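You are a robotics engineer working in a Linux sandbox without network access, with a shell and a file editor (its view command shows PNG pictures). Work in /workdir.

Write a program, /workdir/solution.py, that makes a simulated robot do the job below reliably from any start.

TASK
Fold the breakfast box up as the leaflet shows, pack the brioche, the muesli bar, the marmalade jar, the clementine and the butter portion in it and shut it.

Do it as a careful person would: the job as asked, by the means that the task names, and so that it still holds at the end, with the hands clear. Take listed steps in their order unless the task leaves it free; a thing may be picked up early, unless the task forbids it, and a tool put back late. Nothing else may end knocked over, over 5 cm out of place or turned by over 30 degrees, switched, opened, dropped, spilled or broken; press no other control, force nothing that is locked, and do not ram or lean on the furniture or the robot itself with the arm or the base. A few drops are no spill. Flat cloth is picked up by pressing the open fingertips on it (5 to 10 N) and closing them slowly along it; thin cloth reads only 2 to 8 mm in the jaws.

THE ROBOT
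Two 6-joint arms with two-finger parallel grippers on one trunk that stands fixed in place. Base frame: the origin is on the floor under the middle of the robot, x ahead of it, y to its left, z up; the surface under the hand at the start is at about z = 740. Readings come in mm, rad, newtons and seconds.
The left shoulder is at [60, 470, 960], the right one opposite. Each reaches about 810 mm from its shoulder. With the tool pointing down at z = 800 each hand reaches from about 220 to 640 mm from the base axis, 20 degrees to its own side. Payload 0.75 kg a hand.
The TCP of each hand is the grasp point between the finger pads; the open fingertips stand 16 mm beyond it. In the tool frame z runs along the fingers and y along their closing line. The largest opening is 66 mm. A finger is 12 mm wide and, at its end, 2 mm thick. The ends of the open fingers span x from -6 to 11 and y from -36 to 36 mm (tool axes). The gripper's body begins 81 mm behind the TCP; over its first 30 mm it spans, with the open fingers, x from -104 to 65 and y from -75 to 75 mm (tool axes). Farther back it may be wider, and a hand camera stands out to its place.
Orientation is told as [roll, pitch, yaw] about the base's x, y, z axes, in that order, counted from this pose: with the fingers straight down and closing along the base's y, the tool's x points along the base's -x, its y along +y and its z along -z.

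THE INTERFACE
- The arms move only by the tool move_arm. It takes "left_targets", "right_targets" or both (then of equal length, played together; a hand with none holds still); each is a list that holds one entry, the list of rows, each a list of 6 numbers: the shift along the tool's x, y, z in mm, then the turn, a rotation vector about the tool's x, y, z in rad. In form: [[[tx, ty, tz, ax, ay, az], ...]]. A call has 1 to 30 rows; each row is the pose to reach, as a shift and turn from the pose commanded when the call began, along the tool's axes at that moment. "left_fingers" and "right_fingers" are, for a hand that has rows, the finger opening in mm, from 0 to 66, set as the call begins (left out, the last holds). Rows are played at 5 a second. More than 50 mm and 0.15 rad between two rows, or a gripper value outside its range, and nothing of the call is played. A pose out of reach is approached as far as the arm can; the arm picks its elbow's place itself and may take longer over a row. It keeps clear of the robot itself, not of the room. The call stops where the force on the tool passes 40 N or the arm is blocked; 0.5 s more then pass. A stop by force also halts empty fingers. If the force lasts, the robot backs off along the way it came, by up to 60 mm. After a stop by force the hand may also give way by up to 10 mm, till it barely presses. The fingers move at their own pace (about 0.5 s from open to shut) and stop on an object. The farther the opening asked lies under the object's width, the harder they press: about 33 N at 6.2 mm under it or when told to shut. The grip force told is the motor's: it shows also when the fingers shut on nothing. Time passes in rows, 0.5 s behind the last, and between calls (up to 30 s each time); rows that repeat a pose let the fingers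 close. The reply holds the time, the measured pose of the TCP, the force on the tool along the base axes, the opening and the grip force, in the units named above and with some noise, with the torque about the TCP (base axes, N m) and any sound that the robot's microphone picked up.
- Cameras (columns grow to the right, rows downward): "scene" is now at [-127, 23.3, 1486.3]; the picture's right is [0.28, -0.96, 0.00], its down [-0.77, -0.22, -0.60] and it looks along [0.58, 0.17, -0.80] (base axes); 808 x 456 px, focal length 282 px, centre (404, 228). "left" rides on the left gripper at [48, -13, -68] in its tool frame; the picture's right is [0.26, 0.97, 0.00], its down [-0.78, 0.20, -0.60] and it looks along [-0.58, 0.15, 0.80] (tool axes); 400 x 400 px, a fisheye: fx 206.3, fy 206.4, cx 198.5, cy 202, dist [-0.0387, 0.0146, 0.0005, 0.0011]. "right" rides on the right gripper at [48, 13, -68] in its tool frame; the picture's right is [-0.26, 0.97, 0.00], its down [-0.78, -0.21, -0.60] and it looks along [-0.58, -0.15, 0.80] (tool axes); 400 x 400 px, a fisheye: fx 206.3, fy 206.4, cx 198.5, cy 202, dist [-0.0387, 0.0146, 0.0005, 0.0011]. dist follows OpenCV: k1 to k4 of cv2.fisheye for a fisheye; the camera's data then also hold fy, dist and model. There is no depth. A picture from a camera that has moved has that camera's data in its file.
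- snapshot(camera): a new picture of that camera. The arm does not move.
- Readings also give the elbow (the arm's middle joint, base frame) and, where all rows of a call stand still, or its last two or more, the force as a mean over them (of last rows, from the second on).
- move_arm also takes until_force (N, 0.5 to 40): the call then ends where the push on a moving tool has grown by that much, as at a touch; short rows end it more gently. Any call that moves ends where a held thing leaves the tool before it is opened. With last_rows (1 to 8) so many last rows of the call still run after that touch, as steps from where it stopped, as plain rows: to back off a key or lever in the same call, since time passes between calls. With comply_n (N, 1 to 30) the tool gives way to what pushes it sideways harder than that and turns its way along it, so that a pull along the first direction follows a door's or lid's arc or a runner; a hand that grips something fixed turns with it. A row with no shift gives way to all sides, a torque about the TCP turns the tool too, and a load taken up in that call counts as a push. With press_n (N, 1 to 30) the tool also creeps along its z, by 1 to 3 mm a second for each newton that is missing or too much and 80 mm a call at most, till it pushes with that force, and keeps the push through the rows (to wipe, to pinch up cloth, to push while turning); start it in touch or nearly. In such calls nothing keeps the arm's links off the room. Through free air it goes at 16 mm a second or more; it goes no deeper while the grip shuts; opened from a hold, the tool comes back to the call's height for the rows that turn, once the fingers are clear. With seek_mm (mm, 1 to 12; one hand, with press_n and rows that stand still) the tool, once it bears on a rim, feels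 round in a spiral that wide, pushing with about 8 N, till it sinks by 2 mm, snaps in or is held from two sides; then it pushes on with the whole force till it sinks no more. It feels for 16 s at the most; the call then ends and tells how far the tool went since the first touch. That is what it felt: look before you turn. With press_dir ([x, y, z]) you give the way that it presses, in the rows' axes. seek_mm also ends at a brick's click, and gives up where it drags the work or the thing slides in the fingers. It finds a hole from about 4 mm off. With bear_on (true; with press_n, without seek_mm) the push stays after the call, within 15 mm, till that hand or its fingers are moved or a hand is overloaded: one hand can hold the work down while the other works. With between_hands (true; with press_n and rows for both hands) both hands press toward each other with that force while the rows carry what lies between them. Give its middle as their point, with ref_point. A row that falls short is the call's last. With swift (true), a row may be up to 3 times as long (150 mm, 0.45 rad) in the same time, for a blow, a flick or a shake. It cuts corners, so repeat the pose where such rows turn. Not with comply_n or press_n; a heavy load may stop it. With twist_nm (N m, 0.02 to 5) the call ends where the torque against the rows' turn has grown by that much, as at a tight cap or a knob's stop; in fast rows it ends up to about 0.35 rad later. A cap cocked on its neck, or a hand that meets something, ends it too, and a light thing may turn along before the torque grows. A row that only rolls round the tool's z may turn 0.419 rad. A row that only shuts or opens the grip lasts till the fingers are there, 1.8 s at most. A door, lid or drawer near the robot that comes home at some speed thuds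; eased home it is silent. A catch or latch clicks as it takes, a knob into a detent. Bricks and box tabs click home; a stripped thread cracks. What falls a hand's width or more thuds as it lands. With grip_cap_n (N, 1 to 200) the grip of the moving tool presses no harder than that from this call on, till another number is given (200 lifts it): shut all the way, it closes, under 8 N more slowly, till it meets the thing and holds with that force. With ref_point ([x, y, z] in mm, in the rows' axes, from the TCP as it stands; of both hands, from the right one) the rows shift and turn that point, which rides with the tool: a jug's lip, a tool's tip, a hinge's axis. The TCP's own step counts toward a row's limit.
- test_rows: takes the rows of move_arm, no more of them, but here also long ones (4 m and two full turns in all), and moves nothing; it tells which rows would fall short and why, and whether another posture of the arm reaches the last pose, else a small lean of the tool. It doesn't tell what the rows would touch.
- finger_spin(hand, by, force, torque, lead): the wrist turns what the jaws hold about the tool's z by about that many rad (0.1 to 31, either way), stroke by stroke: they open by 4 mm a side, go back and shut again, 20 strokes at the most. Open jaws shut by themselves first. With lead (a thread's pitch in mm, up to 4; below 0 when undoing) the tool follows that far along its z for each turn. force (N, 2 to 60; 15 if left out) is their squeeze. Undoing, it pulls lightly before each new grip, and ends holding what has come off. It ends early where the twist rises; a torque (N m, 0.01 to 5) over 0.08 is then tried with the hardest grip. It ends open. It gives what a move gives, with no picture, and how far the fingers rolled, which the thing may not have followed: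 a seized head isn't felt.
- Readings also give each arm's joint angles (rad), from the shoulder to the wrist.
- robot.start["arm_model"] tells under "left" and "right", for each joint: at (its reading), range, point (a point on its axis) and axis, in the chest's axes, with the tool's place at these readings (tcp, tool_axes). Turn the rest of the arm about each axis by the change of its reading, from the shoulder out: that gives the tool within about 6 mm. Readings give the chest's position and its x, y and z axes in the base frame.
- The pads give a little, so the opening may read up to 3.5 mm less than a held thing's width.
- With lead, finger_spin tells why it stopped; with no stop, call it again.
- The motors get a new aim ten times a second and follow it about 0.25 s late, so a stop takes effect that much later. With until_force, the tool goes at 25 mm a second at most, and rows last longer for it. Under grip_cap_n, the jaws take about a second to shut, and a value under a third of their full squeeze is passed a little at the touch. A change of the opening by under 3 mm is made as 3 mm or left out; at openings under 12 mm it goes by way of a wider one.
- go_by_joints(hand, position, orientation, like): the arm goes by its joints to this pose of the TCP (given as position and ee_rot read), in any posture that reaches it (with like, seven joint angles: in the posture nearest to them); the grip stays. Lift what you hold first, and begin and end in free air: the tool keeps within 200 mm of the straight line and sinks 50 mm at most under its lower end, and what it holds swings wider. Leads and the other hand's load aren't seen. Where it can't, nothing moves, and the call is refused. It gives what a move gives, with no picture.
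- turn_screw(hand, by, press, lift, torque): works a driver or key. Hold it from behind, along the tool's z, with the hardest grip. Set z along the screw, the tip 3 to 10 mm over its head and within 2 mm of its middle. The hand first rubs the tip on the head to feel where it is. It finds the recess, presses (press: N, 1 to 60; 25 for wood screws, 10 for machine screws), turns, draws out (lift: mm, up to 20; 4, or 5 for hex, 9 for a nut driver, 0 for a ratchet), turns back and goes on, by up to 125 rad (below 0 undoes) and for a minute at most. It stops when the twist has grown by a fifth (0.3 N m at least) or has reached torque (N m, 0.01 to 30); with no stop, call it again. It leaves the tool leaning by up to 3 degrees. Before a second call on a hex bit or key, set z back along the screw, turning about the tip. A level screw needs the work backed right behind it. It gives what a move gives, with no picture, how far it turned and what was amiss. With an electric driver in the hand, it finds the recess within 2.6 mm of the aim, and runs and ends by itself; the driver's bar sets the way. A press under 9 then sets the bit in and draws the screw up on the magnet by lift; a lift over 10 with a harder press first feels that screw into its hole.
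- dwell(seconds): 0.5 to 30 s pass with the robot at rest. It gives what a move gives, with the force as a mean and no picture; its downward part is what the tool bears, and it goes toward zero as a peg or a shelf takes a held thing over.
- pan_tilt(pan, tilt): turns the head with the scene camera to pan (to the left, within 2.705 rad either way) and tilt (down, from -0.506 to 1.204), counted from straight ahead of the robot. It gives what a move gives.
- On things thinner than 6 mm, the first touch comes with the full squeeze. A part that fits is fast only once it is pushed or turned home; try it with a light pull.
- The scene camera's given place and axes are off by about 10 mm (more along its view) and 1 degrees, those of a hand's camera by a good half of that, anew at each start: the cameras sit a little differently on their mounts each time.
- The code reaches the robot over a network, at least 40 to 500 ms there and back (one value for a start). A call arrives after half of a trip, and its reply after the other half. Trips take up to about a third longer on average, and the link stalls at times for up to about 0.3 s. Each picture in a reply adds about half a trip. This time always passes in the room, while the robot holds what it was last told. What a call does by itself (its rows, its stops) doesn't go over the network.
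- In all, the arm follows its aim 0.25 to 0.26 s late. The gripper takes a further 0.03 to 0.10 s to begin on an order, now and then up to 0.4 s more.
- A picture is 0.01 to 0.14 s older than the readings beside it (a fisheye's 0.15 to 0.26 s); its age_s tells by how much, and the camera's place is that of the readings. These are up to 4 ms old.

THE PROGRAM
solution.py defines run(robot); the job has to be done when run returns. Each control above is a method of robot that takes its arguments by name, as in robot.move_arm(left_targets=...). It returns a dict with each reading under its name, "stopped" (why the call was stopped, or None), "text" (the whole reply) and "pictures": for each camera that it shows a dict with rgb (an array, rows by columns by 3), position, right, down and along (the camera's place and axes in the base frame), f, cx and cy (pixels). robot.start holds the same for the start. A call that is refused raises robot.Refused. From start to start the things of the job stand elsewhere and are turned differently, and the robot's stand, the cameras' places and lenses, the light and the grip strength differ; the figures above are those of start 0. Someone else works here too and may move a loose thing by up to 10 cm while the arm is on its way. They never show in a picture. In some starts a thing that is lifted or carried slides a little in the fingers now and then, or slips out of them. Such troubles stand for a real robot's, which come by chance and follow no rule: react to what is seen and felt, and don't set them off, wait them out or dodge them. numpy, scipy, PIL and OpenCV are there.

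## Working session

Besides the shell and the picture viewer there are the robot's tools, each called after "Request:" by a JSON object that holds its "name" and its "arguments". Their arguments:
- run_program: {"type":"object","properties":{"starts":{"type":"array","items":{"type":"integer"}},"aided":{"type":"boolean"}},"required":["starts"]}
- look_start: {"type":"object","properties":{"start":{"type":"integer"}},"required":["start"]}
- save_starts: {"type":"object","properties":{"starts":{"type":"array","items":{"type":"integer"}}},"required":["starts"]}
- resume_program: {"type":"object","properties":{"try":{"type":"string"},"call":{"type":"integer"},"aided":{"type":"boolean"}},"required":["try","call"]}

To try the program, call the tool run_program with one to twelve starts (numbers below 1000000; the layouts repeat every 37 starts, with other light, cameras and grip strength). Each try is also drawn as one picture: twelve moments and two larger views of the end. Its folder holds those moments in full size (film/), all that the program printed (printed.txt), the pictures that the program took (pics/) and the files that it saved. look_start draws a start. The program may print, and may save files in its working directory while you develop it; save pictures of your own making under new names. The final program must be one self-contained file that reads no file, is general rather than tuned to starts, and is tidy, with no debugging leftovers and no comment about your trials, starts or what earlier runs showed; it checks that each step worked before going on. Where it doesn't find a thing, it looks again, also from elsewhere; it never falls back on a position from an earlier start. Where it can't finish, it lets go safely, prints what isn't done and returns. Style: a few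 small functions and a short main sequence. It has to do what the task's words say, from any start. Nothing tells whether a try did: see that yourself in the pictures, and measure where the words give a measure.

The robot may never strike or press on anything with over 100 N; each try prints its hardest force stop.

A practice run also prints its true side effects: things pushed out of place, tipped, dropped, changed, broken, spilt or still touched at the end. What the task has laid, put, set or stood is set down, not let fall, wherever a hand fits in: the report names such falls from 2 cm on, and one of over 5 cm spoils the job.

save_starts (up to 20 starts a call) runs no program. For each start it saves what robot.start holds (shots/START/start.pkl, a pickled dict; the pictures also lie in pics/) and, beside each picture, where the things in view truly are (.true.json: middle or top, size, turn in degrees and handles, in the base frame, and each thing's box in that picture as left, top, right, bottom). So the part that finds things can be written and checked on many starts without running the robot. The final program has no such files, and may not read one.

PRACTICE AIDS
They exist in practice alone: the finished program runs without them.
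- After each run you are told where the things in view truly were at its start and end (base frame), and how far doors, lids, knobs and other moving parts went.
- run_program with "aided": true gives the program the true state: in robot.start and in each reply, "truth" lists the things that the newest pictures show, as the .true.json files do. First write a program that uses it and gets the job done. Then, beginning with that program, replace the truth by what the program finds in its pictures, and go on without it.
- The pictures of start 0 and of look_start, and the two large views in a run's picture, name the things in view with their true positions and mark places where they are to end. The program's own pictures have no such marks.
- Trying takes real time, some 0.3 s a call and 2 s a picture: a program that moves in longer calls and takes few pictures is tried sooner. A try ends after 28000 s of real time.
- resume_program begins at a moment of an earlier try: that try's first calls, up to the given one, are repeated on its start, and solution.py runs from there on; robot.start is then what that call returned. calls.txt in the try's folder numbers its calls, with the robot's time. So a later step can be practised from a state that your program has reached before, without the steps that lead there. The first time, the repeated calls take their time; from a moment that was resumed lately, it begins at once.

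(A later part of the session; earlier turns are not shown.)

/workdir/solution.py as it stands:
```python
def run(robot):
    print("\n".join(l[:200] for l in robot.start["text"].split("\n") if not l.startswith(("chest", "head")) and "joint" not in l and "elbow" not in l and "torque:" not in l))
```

Request:
{"name": "resume_program", "arguments": {"try": "143_start258", "call": 63}}

```text
start 258: the program ran to its end; ended at 118 s after 0 calls; force stops 0; side effects: none; picture: runs/147_start258/film.png
truly, at the start (base frame, mm): breakfast box middle [425.0, -339.0, 741.0], turned 177.0 degrees; brioche middle [343.0, -73.0, 757.0], turned 143.0 degrees; breakfast box inside top [425.0, -340.0, 743.0], turned 177.0 degrees; muesli bar middle [612.0, -90.0, 749.0], turned -174.0 degrees; marmalade jar middle [545.0, 87.0, 760.0], turned 75.0 degrees; clementine middle [475.0, -1.0, 759.0], turned -134.0 degrees; butter portion middle [685.0, -175.0, 748.0], turned 64.0 degrees; breakfast box back wall middle [419.0, -464.0, 741.0], turned to -0.0 degrees (shut 90.0, open 0.0); breakfast box left side middle [556.0, -346.0, 741.0], turned to 0.0 degrees (shut 90.0, open 0.0); breakfast box left back ear middle [549.0, -468.0, 741.0], turned to 0.0 degrees (shut 90.0, open 0.0); breakfast box inner wall middle [435.0, -149.0, 741.0], turned to -0.0 degrees (shut 90.0, open 0.0); breakfast box right side middle [295.0, -332.0, 741.0], turned to 0.0 degrees (shut 90.0, open 0.0); breakfast box right back ear middle [289.0, -454.0, 741.0], turned to 0.0 degrees (shut 90.0, open 0.0); breakfast box front wall middle [432.0, -213.0, 741.0], turned to -0.0 degrees (shut 90.0, open 0.0); breakfast box wall top middle [433.0, -181.0, 741.0], turned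 to -0.0 degrees (shut 90.0, open 0.0); breakfast box lid middle [413.0, -585.0, 741.0], turned to 0.0 degrees (shut 90.0, open 0.0)
truly, at the end (base frame, mm): breakfast box middle [405.0, -340.0, 742.0], turned 146.0 degrees; brioche middle [346.0, -71.0, 757.0], turned 149.0 degrees; breakfast box inside top [404.0, -342.0, 743.0], turned 146.0 degrees; muesli bar middle [612.0, -90.0, 749.0], turned -174.0 degrees; marmalade jar middle [545.0, 87.0, 760.0], turned 75.0 degrees; clementine middle [475.0, -1.0, 759.0], turned -134.0 degrees; butter portion middle [685.0, -175.0, 748.0], turned 64.0 degrees; breakfast box left back ear middle [446.0, -513.0, 754.0], turned to 25.0 degrees (shut 90.0, open 0.0); breakfast box left side middle [513.0, -414.0, 742.0], turned to -0.1 degrees (shut 90.0, open 0.0); breakfast box left lid wing middle [364.0, -615.0, 742.0], turned to 0.0 degrees (shut 90.0, open 0.0); breakfast box back wall middle [334.0, -445.0, 742.0], turned to -0.1 degrees (shut 90.0, open 0.0); breakfast box lid middle [267.0, -544.0, 742.0], turned to 0.1 degrees (shut 90.0, open 0.0); breakfast box left front ear middle [582.0, -312.0, 742.0], turned to 0.1 degrees (shut 90.0, open 0.0); breakfast box right back ear middle [228.0, -369.0, 742.0], turned to 0.0 degrees (shut 90.0, open 0.0); breakfast box lid flap middle [202.0, -640.0, 741.0], turned to 0.0 degrees (shut 90.0, open 0.0); breakfast box right lid wing middle [165.0, -480.0, 741.0], turned to 0.0 degrees (shut 90.0, open 0.0)
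truly, parts that move: breakfast box back wall turns from 90 (shut) to 0 (open) degrees: -0 at the start, -0.7 to -0 on the way, -0.1 at the end; breakfast box left side turns from 90 (shut) to 0 (open) degrees: 0 at the start, -0.4 to 0 on the way, -0.1 at the end; breakfast box left back ear turns from 90 (shut) to 0 (open) degrees: 0 at the start, 0 to 51.3 on the way, 25 at the end; breakfast box inner wall turns from 90 (shut) to 0 (open) degrees: -0 at the start, -0 to -0 on the way, -0 at the end; breakfast box right side turns from 90 (shut) to 0 (open) degrees: 0 at the start, 0 to 0 on the way, 0 at the end; breakfast box right back ear turns from 90 (shut) to 0 (open) degrees: 0 at the start, 0 to 0 on the way, 0 at the end; breakfast box front wall turns from 90 (shut) to 0 (open) degrees: -0 at the start, -0 to -0 on the way, -0 at the end; breakfast box wall top turns from 90 (shut) to 0 (open) degrees: -0 at the start, -0 to -0 on the way, -0 at the end
time_s: 118.3
left_position: [427.7, 416.2, 1087.5]
left_ee_rot: [0.002, 0.009, 2.377]
left_contact_force: [3.7, 0.1, 0.8]
left_opening: 65.9
left_finger_force: 0.0
right_position: [443.3, -517.5, 823.9]
right_ee_rot: [0.005, 0.021, -2.252]
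right_contact_force: [0.6, 0.4, -4.8]
right_opening: 65.6
right_finger_force: 0.0
```

```bash
cd /workdir; sed -n '/^def plan_slide/,/^def plan_lever/p;/^def arrive/,/^def take_panel/p;/^def look_back/,/^def side_handles/p' /tmp/sol_141.py; sed -n '/^def raise_side(/,/^def raise_sides/p' /tmp/sol_141.py
```

```text
def plan_slide(box):
    return np.array([box.frame @ pose((0, -70, CARD), DOWN)])


def plan_lift_ear(ear):
    """One fingertip stands at the ear's crease, the other takes its end by the edge, and the hand rolls."""
    x, y = outward(ear)
    return lambda box: turning(box, ear, across((28, -25 * x * y, 0.5), 3), range(0, 53, 4))


def plan_lever(ear):
def arrive(job, arm, plan, opening, back=60, flip=None, look=True):
    """Brings a hand before the start of a plan, looks at the box from there and gives the path as it then is."""
    if flip is None:
        flip = FLIPS[np.argmax(job.room.eases(arm, plan(job.box)))]
    job.body.travel(arm, backed(plan(job.box)[0] @ flip, back), opening)
    if look:
        job.look(arm)
    return plan(job.box) @ flip


def take_panel(job, arm, plan, flip=None, ranges={}):
def look_back(job, arm, ranges={}):
    """Looks at the box from a hand that has let go of it. If it hangs on a fingertip, it is lowered and rocked free."""
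    box, clear = job.box, arm.aim
    for rock in (12, 16, 20):
        if job.look(arm, ranges):
            return
        job.body.move(arm, [raised(clear, -35) @ pose(R=ry(a * rock * DEG)) for a in (0, 1, -1, 1, -1, 0)] + [clear], 10)
        job.box = box
    job.look(arm, ranges)


def place_box(job, tasks, handles, turns=range(-42, 29, 7), later={}):
    """Moves the box, by the best of these handles, to where the arms can do these tasks and later folds have room."""
    body, room, arm = job.body, job.room, job.body.right
    job.locate_food([job.view()])
    for _ in range(3):
        eases = [room.ease(arm, plan(job.box)) for plan in handles]
        plans = [plan for plan, ease in zip(handles, eases) if ease >= min(0.2, max(eases))]
        goal = room.best_frame(job.box, tasks + [(arm, *plans)], turns, later)
        clear_way(job, room.swept(job.box, goal, tasks))
        if np.allclose(goal, job.box.frame):
            return
        way = np.array([blend(job.box.frame, goal, t) for t in np.linspace(0, 1, 12)]) @ inv(job.box.frame)
        eases = [room.eases(arm, way @ plan(job.box)[0]) for plan in plans]
        best = np.argmax([min(e.max(), 1) for e in eases])
        hand = handles[plans[best]](job, arm, plans[best], FLIPS[np.argmax(eases[best])])[0]
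        lift, force = (0, -8 * UP) if plans[best] is plan_slide else (2, 0 * UP)
        body.move(arm, [(raised(blend(job.box.frame, goal, t) @ inv(job.box.frame) @ hand, lift), force)
                        for t in np.linspace(0, 1, 6)], 10)
        job.box.frame = goal
        let_go(job, arm, min(66, arm.opening + 22))
        look_back(job, arm)


def press_blank(job, arm, plan, flip):
    path = arrive(job, arm, plan, 50, flip=flip)
    job.body.move(arm, [backed(path[0], 15), path[0]], 10)
    return path


def lift_ear(job, ear):
    body, arm, press = job.body, job.body.right, -13 * UP
    for _ in range(6):
        path = arrive(job, arm, plan_lift_ear(ear), 66)
        crease = job.box.crease(ear)
        landing = pose(crease[:3, 0] * 3) @ path[0]
        body.move(arm, [raised(landing, 10)], free=True)
        body.move(arm, [landing, (landing, -4 * UP)], 4)
        path = raised(path, np.clip(arm.tip[2, 3] - landing[2, 3], -3, 4))
        rocking = [pose(-crease[:3, 0]) @ turn(path[0, :3, 3], crease[:3, 1], -a * DEG) @ path[0] for a in np.linspace(0.5, 3, 9)]
        body.move(arm, [(rocking[0], press)], 4)
        smooth = body.move(arm, [(T, press) for T in rocking], 4, 30, grip_cap_n=5)
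        smooth &= body.move(arm, [(raised(T, i / 6), press * min(1, 1.6 - i / 10)) for i, T in enumerate(path[1:])], 4)
        job.box.angles[ear] = 24 if arm.opening > 40 else 3
        body.wait(2)
        body.withdraw(arm, [raised(arm.aim, z) for z in (4, 6, 8)] + [raised(path[-5], 60)], 15, 66)
        look_back(job, arm, {ear: (0, 45)})
        if job.box.angles[ear] > 16:
            return
        press = press - UP * (2 if smooth else -3)
    raise Trouble(f"the {ear} doesn't come off the table")


def take_ear(job, arm, plan, flip=None):
    """Grips a lifted ear across its width at the start of a plan and gives the path."""
    for _ in range(3):
        path = arrive(job, arm, plan, 66, 70, flip)
        job.body.move(arm, [backed(path[0], 45), path[0]], 10)
        job.body.grip(arm, 30, 14, rows=4)
        if arm.opening > 36:
            return path
        let_go(job, arm, 66)
    raise Trouble("the fingers find no ear")


def lever_side(job, ear):
    body, arm, side = job.body, job.body.right, PANELS[ear][0]
    for _ in range(4):
        if job.box.angles[ear] <= 16:
            lift_ear(job, ear)
        place_box(job, [(arm, plan_roll_side(side)), (arm, plan_side(side))], {plan_lever(ear): take_ear})
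        path = take_ear(job, arm, plan_lever(ear))
        body.move(arm, [(T, -3 * UP) for T in path], 6)
        body.wait(3)
        job.box.angles[side] = 27
        away = raised(backed(path[-1], 3), 2)
        body.withdraw(arm, [away] * 4 + [backed(away, 45), backed(path[4], 80)], 12, 66)
        look_back(job, arm, {side: (0, 45), ear: (-10, 45)})
        if job.box.angles[side] > 14:
            return
    raise Trouble(f"the {side} side doesn't come off the table")


def flatten_ear(job, ear):
    """Pushes the lever back in line with its side, where it won't jam."""
    body, arm, (x, y) = job.body, job.body.right, outward(ear)
    R = (job.box.crease(PANELS[ear][0]) @ across((0, 0, 0), -15))[:3, :3]
    path = arrive(job, arm, lambda box: np.array([pose(apply(box.crease(ear) @ bent(a), (45, -22 * x * y, 1.5)), R)
                                                  for a in (45, 20, -8)]), 0, 20, look=False)
    body.move(arm, list(path), 6)
    body.wait(2)
    body.withdraw(arm, [path[0], backed(path[0], 40)], 30)
    job.box.angles[ear] = 6


def roll_side(job, side):
    body, arm = job.body, job.body.right
    for _ in range(6):
        angle, span = job.box.angles[side], 58 * np.cos(job.box.angles[side] * DEG)
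        if angle > 46:
            return
        path = arrive(job, arm, plan_roll_side(side), min(66, span + 16), 75)
        body.move(arm, [backed(path[0], 15), (path[0], -3 * UP)], 8)
        body.grip(arm, span - 5, 12)
        body.move(arm, [(T, -6 * UP) for T in path], 5)
        body.wait(3)
        job.box.angles[side] = rest = 0.62 * (angle + 41)
        body.move(arm, list(path[max(1, round((rest - angle) / 5)):][::-1]), 8)
        let_go(job, arm, min(66, span + 16), 75)
        look_back(job, arm, {side: (10, 70)})
    raise Trouble(f"the {side} side doesn't come up")


def crease_side(job, side):
    """Bends a side far inward and holds it there, so that it springs back to about upright."""
    body, arm = job.body, job.body.right
    for enough in (81, 79, 75):
        roll_side(job, side)
        path = arrive(job, arm, plan_side(side), 52)
        start = pose(apply(job.box.crease(side) @ bent(job.box.angles[side]), (36, 0, 0)), path[0, :3, :3])
        body.move(arm, [backed(start, 40), start], 12)
        body.move(arm, [blend(start, path[0], t) for t in np.linspace(0, 1, 7)], 12, 0, grip_cap_n=10)
        body.grip(arm, 0, rows=1)
        if body.move(arm, [(T, -2 * max(0, i - 20) * UP) for i, T in enumerate(path)], 10):
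            body.wait(5)
        body.move(arm, list(path[::-2]), 10)
        let_go(job, arm)
        job.box.angles.update({side: 86, side + " front ear": -5, side + " back ear": -5})
        job.look(arm, {side: (40, 100)})
        if job.box.angles[side] > enough:
            return
    raise Trouble(f"the {side} side doesn't stay up")


def side_handles(*sides):
def raise_side(job, ears):
    """Raises the side that has the handiest of these ears, or the one that is already begun."""
    def merit(ear):
        begun = max(job.box.angles[ear], job.box.angles[PANELS[ear][0]]) > 14
        return begun, min(1, job.room.ease(job.body.right, plan_lift_ear(ear)(job.box)))
    ear = max(ears, key=merit)
    side = PANELS[ear][0]
    if job.box.angles[side] <= 14:
        lever_side(job, ear)
        flatten_ear(job, ear)
    crease_side(job, side)
    job.creased.append(side)


def raise_sides(job):
```

```bash
cd /workdir; ./final; cmp solution.py /tmp/sol_141.py && echo same; wc solution.py; head -60 solution.py
```

```text
same
 1788 11049 84928 solution.py
"""Folds the breakfast box as its leaflet shows, packs the five foods in it and shuts the lid.

Card springs back, so each crease is bent well past its place and held there a while. The box is kept as a model of
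hinged panels that is fitted to the pictures before each grip; the first pictures also calibrate arms and cameras.
Before each fold the box is moved to where the arms have room for it, and food in its way is set aside.
"""
import re
from contextlib import suppress
from functools import lru_cache, partial

import cv2
import numpy as np
from scipy.optimize import least_squares
from scipy.spatial import ConvexHull, KDTree
from scipy.spatial.transform import Rotation

# ---------------------------------------------------------------- geometry (mm, rad)

UP = np.array([0.0, 0.0, 1.0])
DEG = np.pi / 180


class Trouble(Exception):
    """A step that cannot be completed."""


def unit(v):
    v = np.asarray(v, float)
    return v / (np.linalg.norm(v, axis=-1, keepdims=True) + 1e-12)


def rx(a):
    c, s = np.cos(a), np.sin(a)
    return np.array([[1, 0, 0], [0, c, -s], [0, s, c]])


def ry(a):
    c, s = np.cos(a), np.sin(a)
    return np.array([[c, 0, s], [0, 1, 0], [-s, 0, c]])


def rz(a):
    c, s = np.cos(a), np.sin(a)
    return np.array([[c, -s, 0], [s, c, 0], [0, 0, 1]])


def pose(p=(0, 0, 0), R=np.eye(3)):
    T = np.eye(4)
    T[:3, :3], T[:3, 3] = R, p
    return T


def inv(T):
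    return pose(-T[:3, :3].T @ T[:3, 3], T[:3, :3].T)


def apply(T, points):
    return np.asarray(points, float) @ T[:3, :3].T + T[:3, 3]
```

```bash
cd /workdir; python -m py_compile solution.py && echo compiles; grep -nE "open\(|imwrite|imread|pickle|np\.load|np\.save|truth|aided|trial|debug|TODO|print\(" solution.py; echo ---; tail -60 solution.py; ls -d runs/* 2>/dev/null | tail -5; ls
```

```text
compiles
593:        trials = middle + grid(*(np.arange(-n, n + 1) for n in np.round(span / step))) * step
594:        scores = np.concatenate([score(part) for part in np.array_split(trials, len(trials) // 2000 + 1)])
595:        middle, span, step = trials[scores.argmax()], np.minimum(span, step), step / 3
1770:            print("Trouble:", trouble)
1786:            print("Not done:", "; ".join(what for what, _ in STEPS[done:]))
1788:    print("The box is folded, packed and shut.")
---
        for pan in (-0.1, -0.5, 0.3):
            body.robot.pan_tilt(pan=pan, tilt=0.85)
            body.wait(0.5)
            scene = self.view()
            blank, clearness = find_blank(scene)
            if clearness > 0.12:
                break
        else:
            raise Trouble("the blank is not to be seen")
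        shots = {arm: [] for arm in body.arms}
        for arm in body.arms:
            for T in outlooks(arm, apply(blank, (0, 40, 0))):
                body.swing(arm, [arm.joints_for(T)], 66)
                shots[arm].append((self.view(arm), arm.q, arm.opening))
            body.retire(arm)
        self.box = calibrate(scene, blank, shots)
        self.head, leaflet = scene.frame, find_leaflet(scene)
        self.room = Room(leaflet, find_table(scene, leaflet))
        views = [scene] + [shot[0] for arm in shots for shot in shots[arm]]
        moved = separation(track(self.box, [self.view()], {}).frame, self.box.frame)[0] > 10
        if moved or min(support(self.box, [view])[0].sum() for view in views) < 40:
            raise Trouble("the pictures don't agree on where the blank lies")
        self.locate_food(views)


def stand_clear(job):
    """Lets go with both hands and takes them away, twice over in case one is in the other's way."""
    for arm in job.body.arms[::-1] * 2:
        with suppress(Trouble, job.body.robot.Refused):
            if arm.tip[2, 3] < TABLE + 200:
                let_go(job, arm, min(66, arm.opening + 22))
            job.body.retire(arm)


def attempt(job, step, tries=3):
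    """Does a step, beginning anew where it has got to if there is trouble. Tells whether it is done."""
    for _ in range(tries):
        try:
            step(job)
            return True
        except (Trouble, job.body.robot.Refused) as trouble:
            print("Trouble:", trouble)
        stand_clear(job)
        if job.box:
            job.box = track(job.box, [job.view()], {})
    return False


STEPS = (("find the box and the food", Job.survey), ("fold the sides up", raise_sides), ("fold the ears in", fold_ears),
         ("fold and latch the front wall", fold_front), ("fold the back wall up", raise_back),
         ("fold the lid's wings and flap", fold_lid_edges), ("pack the food", pack), ("shut the lid", shut_lid))


def run(robot):
    job = Job(robot)
    for done, (_, step) in enumerate(STEPS):
        if not attempt(job, step):
            print("Not done:", "; ".join(what for what, _ in STEPS[done:]))
            return
    print("The box is folded, packed and shut.")
runs/143_start258
runs/144_start258
runs/145_start258
runs/146_start258
runs/147_start258
__pycache__
brief
dev
final
last
mk
pics
res
runs
sec
shots
solution.py
start0
view
```

Request:
{"name": "run_program", "arguments": {"starts": [217,205,192,221,186,209,211,216,220,185,187]}}

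```text
start 217: the program ran to its end; ended at 1602 s after 661 calls; force stops 1, the hardest at 40 N; side effects: none; picture: runs/148_start217/film.png
truly, at the start (base frame, mm): breakfast box middle [416.0, -218.0, 741.0], turned 155.0 degrees; brioche middle [309.0, 101.0, 757.0], turned 174.0 degrees; breakfast box inside top [416.0, -220.0, 743.0], turned 155.0 degrees; muesli bar middle [481.0, 190.0, 749.0], turned -75.0 degrees; marmalade jar middle [630.0, 216.0, 760.0], turned -121.0 degrees; clementine middle [588.0, 85.0, 759.0], turned 148.0 degrees; butter portion middle [279.0, 12.0, 748.0], turned 169.0 degrees; breakfast box right side middle [298.0, -163.0, 741.0], turned to 0.0 degrees (shut 90.0, open 0.0); breakfast box right front ear middle [349.0, -52.0, 741.0], turned to -0.0 degrees (shut 90.0, open 0.0); breakfast box right back ear middle [246.0, -275.0, 741.0], turned to 0.0 degrees (shut 90.0, open 0.0); breakfast box front wall middle [469.0, -104.0, 741.0], turned to -0.0 degrees (shut 90.0, open 0.0); breakfast box wall top middle [482.0, -74.0, 741.0], turned to -0.0 degrees (shut 90.0, open 0.0); breakfast box back wall middle [364.0, -332.0, 741.0], turned to -0.0 degrees (shut 90.0, open 0.0); breakfast box inner wall middle [496.0, -46.0, 741.0], turned to -0.0 degrees (shut 90.0, open 0.0); breakfast box left side middle [535.0, -273.0, 741.0], turned to 0.0 degrees (shut 90.0, open 0.0); breakfast box left front ear middle [586.0, -161.0, 741.0], turned to -0.0 degrees (shut 90.0, open 0.0)
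truly, at the end (base frame, mm): breakfast box inside top [426.0, -181.0, 743.0], turned -180.0 degrees; breakfast box back wall middle [426.0, -277.0, 771.0], turned to 87.9 degrees (shut 90.0, open 0.0); name card middle [372.0, 559.0, 766.0], turned -84.0 degrees; breakfast box right back ear middle [354.0, -273.0, 771.0], turned to 89.5 degrees (shut 90.0, open 0.0); breakfast box left back ear middle [498.0, -272.0, 771.0], turned to 89.5 degrees (shut 90.0, open 0.0); name card middle [324.0, 554.0, 766.0], turned -84.0 degrees; breakfast box lid middle [426.0, -186.0, 797.0], turned to 93.5 degrees (shut 90.0, open 0.0); card holder middle [348.0, 557.0, 748.0], turned -84.0 degrees; hopper lid middle [486.0, 588.0, 756.0], turned -84.0 degrees; breakfast box right lid wing middle [329.0, -183.0, 774.0], turned to 90.2 degrees (shut 90.0, open 0.0); breakfast box left lid wing middle [523.0, -183.0, 774.0], turned to 88.9 degrees (shut 90.0, open 0.0); breakfast box right side middle [324.0, -179.0, 771.0], turned to 89.6 degrees (shut 90.0, open 0.0); breakfast box left side middle [527.0, -179.0, 771.0], turned to 89.6 degrees (shut 90.0, open 0.0); cereal hopper middle [488.0, 721.0, 789.0], turned -84.0 degrees; breakfast box wall top middle [425.0, -86.0, 800.0], turned to 81.2 degrees (shut 90.0, open 0.0); cereal chute middle [376.0, 730.0, 782.0], turned -84.0 degrees
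truly, parts that move: breakfast box right side turns from 90 (shut) to 0 (open) degrees: 0 at the start, -0.1 to 146.6 on the way, 89.6 at the end; breakfast box right front ear turns from 90 (shut) to 0 (open) degrees: -0 at the start, -26.2 to 148.9 on the way, 89.6 at the end; breakfast box right back ear turns from 90 (shut) to 0 (open) degrees: 0 at the start, -24.6 to 149.4 on the way, 89.5 at the end; breakfast box front wall turns from 90 (shut) to 0 (open) degrees: -0 at the start, -4.4 to 90.7 on the way, 89.6 at the end; breakfast box wall top turns from 90 (shut) to 0 (open) degrees: -0 at the start, -2.5 to 93.1 on the way, 81.2 at the end; breakfast box back wall turns from 90 (shut) to 0 (open) degrees: -0 at the start, -0.6 to 90.4 on the way, 87.9 at the end; breakfast box inner wall turns from 90 (shut) to 0 (open) degrees: -0 at the start, -2.2 to 118.3 on the way, 98 at the end; breakfast box left side turns from 90 (shut) to 0 (open) degrees: 0 at the start, -0.1 to 145.4 on the way, 89.6 at the end
The box is folded, packed and shut.

start 205: the program ran to its end; ended at 1748 s after 696 calls; force stops 0; side effects: none; picture: runs/148_start205/film.png
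truly, at the start (base frame, mm): breakfast box middle [454.0, -276.0, 741.0], turned -160.0 degrees; brioche middle [324.0, 71.0, 757.0], turned -143.0 degrees; breakfast box inside top [455.0, -277.0, 743.0], turned -160.0 degrees; muesli bar middle [622.0, 163.0, 749.0], turned 132.0 degrees; marmalade jar middle [561.0, -19.0, 760.0], turned 44.0 degrees; clementine middle [443.0, 70.0, 759.0], turned 37.0 degrees; butter portion middle [349.0, 205.0, 748.0], turned 155.0 degrees; breakfast box front wall middle [410.0, -158.0, 741.0], turned to -0.0 degrees (shut 90.0, open 0.0); breakfast box wall top middle [399.0, -128.0, 741.0], turned to -0.0 degrees (shut 90.0, open 0.0); breakfast box inner wall middle [388.0, -98.0, 741.0], turned to -0.0 degrees (shut 90.0, open 0.0); breakfast box right front ear middle [289.0, -206.0, 741.0], turned to -0.0 degrees (shut 90.0, open 0.0); breakfast box right side middle [332.0, -321.0, 741.0], turned to 0.0 degrees (shut 90.0, open 0.0); breakfast box left front ear middle [534.0, -115.0, 741.0], turned to -0.0 degrees (shut 90.0, open 0.0); breakfast box left side middle [577.0, -230.0, 741.0], turned to 0.0 degrees (shut 90.0, open 0.0); breakfast box back wall middle [498.0, -394.0, 741.0], turned to -0.0 degrees (shut 90.0, open 0.0); breakfast box right back ear middle [375.0, -436.0, 741.0], turned to 0.0 degrees (shut 90.0, open 0.0)
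truly, at the end (base frame, mm): breakfast box inside top [422.0, -185.0, 743.0], turned 180.0 degrees; breakfast box back wall middle [422.0, -281.0, 771.0], turned to 87.8 degrees (shut 90.0, open 0.0); breakfast box left back ear middle [494.0, -277.0, 771.0], turned to 89.5 degrees (shut 90.0, open 0.0); name card middle [401.0, 562.0, 766.0], turned -85.0 degrees; breakfast box right back ear middle [350.0, -276.0, 771.0], turned to 89.5 degrees (shut 90.0, open 0.0); name card middle [354.0, 558.0, 766.0], turned -85.0 degrees; breakfast box lid middle [422.0, -190.0, 799.0], turned to 92.4 degrees (shut 90.0, open 0.0); card holder middle [377.0, 560.0, 748.0], turned -85.0 degrees; hopper lid middle [515.0, 590.0, 756.0], turned -85.0 degrees; breakfast box left lid wing middle [520.0, -187.0, 776.0], turned to 89.2 degrees (shut 90.0, open 0.0); breakfast box right lid wing middle [325.0, -186.0, 776.0], turned to 90.7 degrees (shut 90.0, open 0.0); breakfast box left side middle [524.0, -184.0, 771.0], turned to 89.7 degrees (shut 90.0, open 0.0); breakfast box right side middle [321.0, -183.0, 771.0], turned to 89.7 degrees (shut 90.0, open 0.0); breakfast box wall top middle [423.0, -90.0, 800.0], turned to 83.1 degrees (shut 90.0, open 0.0); cereal hopper middle [518.0, 723.0, 789.0], turned -85.0 degrees; cereal chute middle [407.0, 733.0, 782.0], turned -85.0 degrees
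truly, parts that move: breakfast box front wall turns from 90 (shut) to 0 (open) degrees: -0 at the start, -3.6 to 90.8 on the way, 89.6 at the end; breakfast box wall top turns from 90 (shut) to 0 (open) degrees: -0 at the start, -1.8 to 94 on the way, 83.1 at the end; breakfast box inner wall turns from 90 (shut) to 0 (open) degrees: -0 at the start, -1.6 to 115 on the way, 96.1 at the end; breakfast box right front ear turns from 90 (shut) to 0 (open) degrees: -0 at the start, -20.8 to 149.4 on the way, 89.6 at the end; breakfast box right side turns from 90 (shut) to 0 (open) degrees: 0 at the start, 0 to 145.3 on the way, 89.7 at the end; breakfast box left front ear turns from 90 (shut) to 0 (open) degrees: -0 at the start, -18.3 to 149.6 on the way, 89.6 at the end; breakfast box left side turns from 90 (shut) to 0 (open) degrees: 0 at the start, -0.1 to 144.3 on the way, 89.7 at the end; breakfast box back wall turns from 90 (shut) to 0 (open) degrees: -0 at the start, -1.6 to 88.6 on the way, 87.8 at the end
The box is folded, packed and shut.

start 192: the program ran to its end; ended at 1663 s after 683 calls; force stops 2, the hardest at 43 N; side effects: none; picture: runs/148_start192/film.png
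truly, at the start (base frame, mm): breakfast box middle [435.0, -220.0, 741.0], turned -166.0 degrees; brioche middle [386.0, 236.0, 757.0], turned -118.0 degrees; breakfast box inside top [435.0, -221.0, 743.0], turned -166.0 degrees; muesli bar middle [514.0, 193.0, 749.0], turned 66.0 degrees; marmalade jar middle [598.0, 91.0, 760.0], turned 16.0 degrees; clementine middle [305.0, 34.0, 759.0], turned -4.0 degrees; butter portion middle [303.0, 155.0, 748.0], turned -69.0 degrees; breakfast box right front ear middle [278.0, -132.0, 741.0], turned to -0.0 degrees (shut 90.0, open 0.0); breakfast box front wall middle [404.0, -98.0, 741.0], turned to -0.0 degrees (shut 90.0, open 0.0); breakfast box wall top middle [396.0, -66.0, 741.0], turned to -0.0 degrees (shut 90.0, open 0.0); breakfast box inner wall middle [388.0, -35.0, 741.0], turned to -0.0 degrees (shut 90.0, open 0.0); breakfast box right side middle [308.0, -251.0, 741.0], turned to 0.0 degrees (shut 90.0, open 0.0); breakfast box left front ear middle [531.0, -69.0, 741.0], turned to -0.0 degrees (shut 90.0, open 0.0); breakfast box left side middle [561.0, -188.0, 741.0], turned to 0.0 degrees (shut 90.0, open 0.0); breakfast box right back ear middle [338.0, -370.0, 741.0], turned to 0.0 degrees (shut 90.0, open 0.0); breakfast box back wall middle [465.0, -342.0, 741.0], turned to -0.0 degrees (shut 90.0, open 0.0)
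truly, at the end (base frame, mm): breakfast box inside top [421.0, -187.0, 743.0], turned -180.0 degrees; breakfast box back wall middle [422.0, -283.0, 771.0], turned to 87.8 degrees (shut 90.0, open 0.0); breakfast box left back ear middle [494.0, -278.0, 771.0], turned to 89.5 degrees (shut 90.0, open 0.0); breakfast box right back ear middle [349.0, -279.0, 771.0], turned to 89.5 degrees (shut 90.0, open 0.0); name card middle [387.0, 580.0, 766.0], turned -83.0 degrees; breakfast box lid middle [421.0, -192.0, 799.0], turned to 92.8 degrees (shut 90.0, open 0.0); name card middle [339.0, 574.0, 766.0], turned -83.0 degrees; card holder middle [363.0, 577.0, 748.0], turned -83.0 degrees; breakfast box left lid wing middle [518.0, -188.0, 775.0], turned to 89.1 degrees (shut 90.0, open 0.0); breakfast box right lid wing middle [324.0, -189.0, 775.0], turned to 89.7 degrees (shut 90.0, open 0.0); hopper lid middle [500.0, 611.0, 756.0], turned -83.0 degrees; breakfast box left side middle [523.0, -184.0, 771.0], turned to 89.6 degrees (shut 90.0, open 0.0); breakfast box right side middle [319.0, -186.0, 771.0], turned to 89.6 degrees (shut 90.0, open 0.0); breakfast box wall top middle [420.0, -91.0, 800.0], turned to 83.1 degrees (shut 90.0, open 0.0); breakfast box lid flap middle [420.0, -100.0, 773.0], turned to 87.1 degrees (shut 90.0, open 0.0); breakfast box inner wall middle [420.0, -95.0, 772.0], turned to 96.2 degrees (shut 90.0, open 0.0)
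truly, parts that move: breakfast box right front ear turns from 90 (shut) to 0 (open) degrees: -0 at the start, -19.8 to 149 on the way, 89.6 at the end; breakfast box front wall turns from 90 (shut) to 0 (open) degrees: -0 at the start, -2.1 to 90.8 on the way, 89.6 at the end; breakfast box wall top turns from 90 (shut) to 0 (open) degrees: -0 at the start, -0.7 to 93.4 on the way, 83.1 at the end; breakfast box inner wall turns from 90 (shut) to 0 (open) degrees: -0 at the start, -0.5 to 113.6 on the way, 96.2 at the end; breakfast box right side turns from 90 (shut) to 0 (open) degrees: 0 at the start, 0 to 144.9 on the way, 89.6 at the end; breakfast box left front ear turns from 90 (shut) to 0 (open) degrees: -0 at the start, -22.2 to 148.9 on the way, 89.6 at the end; breakfast box left side turns from 90 (shut) to 0 (open) degrees: 0 at the start, -4.3 to 145.9 on the way, 89.6 at the end; breakfast box right back ear turns from 90 (shut) to 0 (open) degrees: 0 at the start, -21.7 to 149.4 on the way, 89.5 at the end
The box is folded, packed and shut.

start 221: the program ran to its end; ended at 1787 s after 723 calls; force stops 1, the hardest at 41 N; side effects: none; picture: runs/148_start221/film.png
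truly, at the start (base frame, mm): breakfast box middle [425.0, -339.0, 741.0], turned 177.0 degrees; brioche middle [343.0, -73.0, 757.0], turned 143.0 degrees; breakfast box inside top [425.0, -340.0, 743.0], turned 177.0 degrees; muesli bar middle [612.0, -90.0, 749.0], turned -174.0 degrees; marmalade jar middle [545.0, 87.0, 760.0], turned 75.0 degrees; clementine middle [475.0, -1.0, 759.0], turned -134.0 degrees; butter portion middle [685.0, -175.0, 748.0], turned 64.0 degrees; breakfast box right side middle [295.0, -332.0, 741.0], turned to 0.0 degrees (shut 90.0, open 0.0); breakfast box back wall middle [419.0, -464.0, 741.0], turned to -0.0 degrees (shut 90.0, open 0.0); breakfast box front wall middle [432.0, -213.0, 741.0], turned to -0.0 degrees (shut 90.0, open 0.0); breakfast box right back ear middle [289.0, -454.0, 741.0], turned to 0.0 degrees (shut 90.0, open 0.0); breakfast box right front ear middle [301.0, -210.0, 741.0], turned to -0.0 degrees (shut 90.0, open 0.0); breakfast box inner wall middle [435.0, -149.0, 741.0], turned to -0.0 degrees (shut 90.0, open 0.0); breakfast box wall top middle [433.0, -181.0, 741.0], turned to -0.0 degrees (shut 90.0, open 0.0); breakfast box left side middle [556.0, -346.0, 741.0], turned to 0.0 degrees (shut 90.0, open 0.0); breakfast box left back ear middle [549.0, -468.0, 741.0], turned to 0.0 degrees (shut 90.0, open 0.0)
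truly, at the end (base frame, mm): breakfast box middle [452.0, -199.0, 741.0], turned -180.0 degrees; brioche middle [430.0, -261.0, 760.0], turned -178.0 degrees; breakfast box inside top [452.0, -201.0, 743.0], turned -180.0 degrees; muesli bar middle [438.0, -198.0, 752.0], turned -180.0 degrees; marmalade jar middle [492.0, -151.0, 763.0], turned -45.0 degrees; clementine middle [407.0, -148.0, 762.0], turned -136.0 degrees; butter portion middle [517.0, -236.0, 751.0], turned 90.0 degrees; name card middle [432.0, 398.0, 766.0], turned -93.0 degrees; name card middle [480.0, 396.0, 766.0], turned -93.0 degrees; breakfast box back wall middle [452.0, -297.0, 771.0], turned to 87.9 degrees (shut 90.0, open 0.0); card holder middle [456.0, 397.0, 748.0], turned -93.0 degrees; breakfast box right back ear middle [380.0, -293.0, 771.0], turned to 89.5 degrees (shut 90.0, open 0.0); cereal chute middle [510.0, 564.0, 782.0], turned -93.0 degrees; breakfast box left back ear middle [524.0, -293.0, 771.0], turned to 89.5 degrees (shut 90.0, open 0.0); breakfast box lid middle [452.0, -206.0, 797.0], turned to 93.4 degrees (shut 90.0, open 0.0); paddle wheel middle [411.0, 570.0, 760.0], turned -93.0 degrees
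truly, parts that move: breakfast box right side turns from 90 (shut) to 0 (open) degrees: 0 at the start, -0.3 to 145.8 on the way, 89.4 at the end; breakfast box back wall turns from 90 (shut) to 0 (open) degrees: -0 at the start, -0.7 to 88.6 on the way, 87.9 at the end; breakfast box front wall turns from 90 (shut) to 0 (open) degrees: -0 at the start, -2 to 91 on the way, 89.6 at the end; breakfast box right back ear turns from 90 (shut) to 0 (open) degrees: 0 at the start, -23.6 to 149.5 on the way, 89.5 at the end; breakfast box right front ear turns from 90 (shut) to 0 (open) degrees: -0 at the start, -22 to 149.7 on the way, 89.6 at the end; breakfast box inner wall turns from 90 (shut) to 0 (open) degrees: -0 at the start, -0.3 to 119.1 on the way, 99.4 at the end; breakfast box wall top turns from 90 (shut) to 0 (open) degrees: -0 at the start, -0.5 to 91.6 on the way, 79.8 at the end; breakfast box left side turns from 90 (shut) to 0 (open) degrees: 0 at the start, -0.6 to 146.1 on the way, 89.6 at the end
The box is folded, packed and shut.

start 186: the program ran to its end; ended at 1856 s after 738 calls; force stops 0; side effects: none; picture: runs/148_start186/film.png
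truly, at the start (base frame, mm): breakfast box middle [452.0, -145.0, 741.0], turned 169.0 degrees; brioche middle [305.0, 127.0, 757.0], turned -62.0 degrees; breakfast box inside top [451.0, -147.0, 743.0], turned 169.0 degrees; muesli bar middle [440.0, 258.0, 749.0], turned -86.0 degrees; marmalade jar middle [509.0, 284.0, 760.0], turned 15.0 degrees; clementine middle [574.0, 181.0, 759.0], turned 60.0 degrees; butter portion middle [498.0, 153.0, 748.0], turned 16.0 degrees; breakfast box right front ear middle [347.0, 0.0, 741.0], turned to -0.0 degrees (shut 90.0, open 0.0); breakfast box inner wall middle [488.0, 41.0, 741.0], turned to -0.0 degrees (shut 90.0, open 0.0); breakfast box right side middle [323.0, -120.0, 741.0], turned to 0.0 degrees (shut 90.0, open 0.0); breakfast box wall top middle [482.0, 10.0, 741.0], turned to -0.0 degrees (shut 90.0, open 0.0); breakfast box front wall middle [476.0, -22.0, 741.0], turned to -0.0 degrees (shut 90.0, open 0.0); breakfast box right back ear middle [300.0, -240.0, 741.0], turned to 0.0 degrees (shut 90.0, open 0.0); breakfast box back wall middle [427.0, -269.0, 741.0], turned to -0.0 degrees (shut 90.0, open 0.0); breakfast box right lid wing middle [286.0, -367.0, 741.0], turned to 0.0 degrees (shut 90.0, open 0.0); breakfast box left front ear middle [603.0, -50.0, 741.0], turned to -0.0 degrees (shut 90.0, open 0.0)
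truly, at the end (base frame, mm): breakfast box inside top [407.0, -160.0, 743.0], turned 180.0 degrees; breakfast box back wall middle [406.0, -256.0, 771.0], turned to 87.8 degrees (shut 90.0, open 0.0); breakfast box left back ear middle [478.0, -252.0, 771.0], turned to 89.5 degrees (shut 90.0, open 0.0); breakfast box right back ear middle [334.0, -251.0, 770.0], turned to 89.5 degrees (shut 90.0, open 0.0); breakfast box lid middle [407.0, -165.0, 801.0], turned to 91.5 degrees (shut 90.0, open 0.0); name card middle [364.0, 627.0, 766.0], turned -84.0 degrees; name card middle [316.0, 621.0, 766.0], turned -84.0 degrees; breakfast box left lid wing middle [504.0, -162.0, 778.0], turned to 89.1 degrees (shut 90.0, open 0.0); card holder middle [340.0, 624.0, 748.0], turned -84.0 degrees; breakfast box left side middle [509.0, -159.0, 771.0], turned to 89.5 degrees (shut 90.0, open 0.0); breakfast box right lid wing middle [309.0, -161.0, 778.0], turned to 88.4 degrees (shut 90.0, open 0.0); hopper lid middle [477.0, 656.0, 756.0], turned -84.0 degrees; breakfast box right side middle [305.0, -157.0, 771.0], turned to 90.3 degrees (shut 90.0, open 0.0)
truly, parts that move: breakfast box right front ear turns from 90 (shut) to 0 (open) degrees: -0 at the start, -24.5 to 149.9 on the way, 89.6 at the end; breakfast box inner wall turns from 90 (shut) to 0 (open) degrees: -0 at the start, -0.3 to 115.3 on the way, 97.4 at the end; breakfast box right side turns from 90 (shut) to 0 (open) degrees: 0 at the start, -1.3 to 146.2 on the way, 90.3 at the end; breakfast box wall top turns from 90 (shut) to 0 (open) degrees: -0 at the start, -0.5 to 94 on the way, 81.9 at the end; breakfast box front wall turns from 90 (shut) to 0 (open) degrees: -0 at the start, -2.2 to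 90.8 on the way, 89.6 at the end; breakfast box right back ear turns from 90 (shut) to 0 (open) degrees: 0 at the start, -23.6 to 149.4 on the way, 89.5 at the end; breakfast box back wall turns from 90 (shut) to 0 (open) degrees: -0 at the start, -0.9 to 87.9 on the way, 87.8 at the end; breakfast box right lid wing turns from 90 (shut) to 0 (open) degrees: 0 at the start, 0 to 148.5 on the way, 88.4 at the end
The box is folded, packed and shut.

start 209: the program ran to its end; ended at 1886 s after 726 calls; force stops 1, the hardest at 40 N; side effects: none; picture: runs/148_start209/film.png
truly, at the start (base frame, mm): breakfast box middle [406.0, -31.0, 741.0], turned 157.0 degrees; brioche middle [273.0, 241.0, 757.0], turned -112.0 degrees; breakfast box inside top [405.0, -33.0, 743.0], turned 157.0 degrees; muesli bar middle [464.0, 245.0, 749.0], turned -6.0 degrees; marmalade jar middle [608.0, 202.0, 760.0], turned -144.0 degrees; clementine middle [612.0, 114.0, 759.0], turned -157.0 degrees; butter portion middle [543.0, 386.0, 748.0], turned -70.0 degrees; breakfast box right side middle [286.0, 21.0, 741.0], turned to 0.0 degrees (shut 90.0, open 0.0); breakfast box back wall middle [356.0, -147.0, 741.0], turned to -0.0 degrees (shut 90.0, open 0.0); breakfast box right back ear middle [238.0, -92.0, 741.0], turned to 0.0 degrees (shut 90.0, open 0.0); breakfast box front wall middle [456.0, 85.0, 741.0], turned to -0.0 degrees (shut 90.0, open 0.0); breakfast box right front ear middle [334.0, 133.0, 741.0], turned to -0.0 degrees (shut 90.0, open 0.0); breakfast box left side middle [526.0, -83.0, 741.0], turned to 0.0 degrees (shut 90.0, open 0.0); breakfast box wall top middle [468.0, 114.0, 741.0], turned to -0.0 degrees (shut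 90.0, open 0.0); breakfast box inner wall middle [481.0, 144.0, 741.0], turned to -0.0 degrees (shut 90.0, open 0.0); breakfast box left back ear middle [477.0, -195.0, 741.0], turned to 0.0 degrees (shut 90.0, open 0.0)
truly, at the end (base frame, mm): breakfast box inside top [434.0, -132.0, 743.0], turned -174.0 degrees; breakfast box back wall middle [444.0, -227.0, 771.0], turned to 87.9 degrees (shut 90.0, open 0.0); breakfast box right back ear middle [371.0, -231.0, 771.0], turned to 89.5 degrees (shut 90.0, open 0.0); breakfast box left back ear middle [515.0, -216.0, 771.0], turned to 89.5 degrees (shut 90.0, open 0.0); breakfast box lid middle [434.0, -137.0, 797.0], turned to 93.7 degrees (shut 90.0, open 0.0); name card middle [352.0, 667.0, 766.0], turned -83.0 degrees; breakfast box right lid wing middle [337.0, -144.0, 774.0], turned to 88.9 degrees (shut 90.0, open 0.0); name card middle [304.0, 662.0, 766.0], turned -83.0 degrees; breakfast box right side middle [332.0, -141.0, 771.0], turned to 89.6 degrees (shut 90.0, open 0.0); card holder middle [328.0, 665.0, 748.0], turned -83.0 degrees; breakfast box left lid wing middle [531.0, -124.0, 774.0], turned to 89.2 degrees (shut 90.0, open 0.0); hopper lid middle [465.0, 698.0, 756.0], turned -83.0 degrees; breakfast box left side middle [535.0, -119.0, 771.0], turned to 89.6 degrees (shut 90.0, open 0.0)
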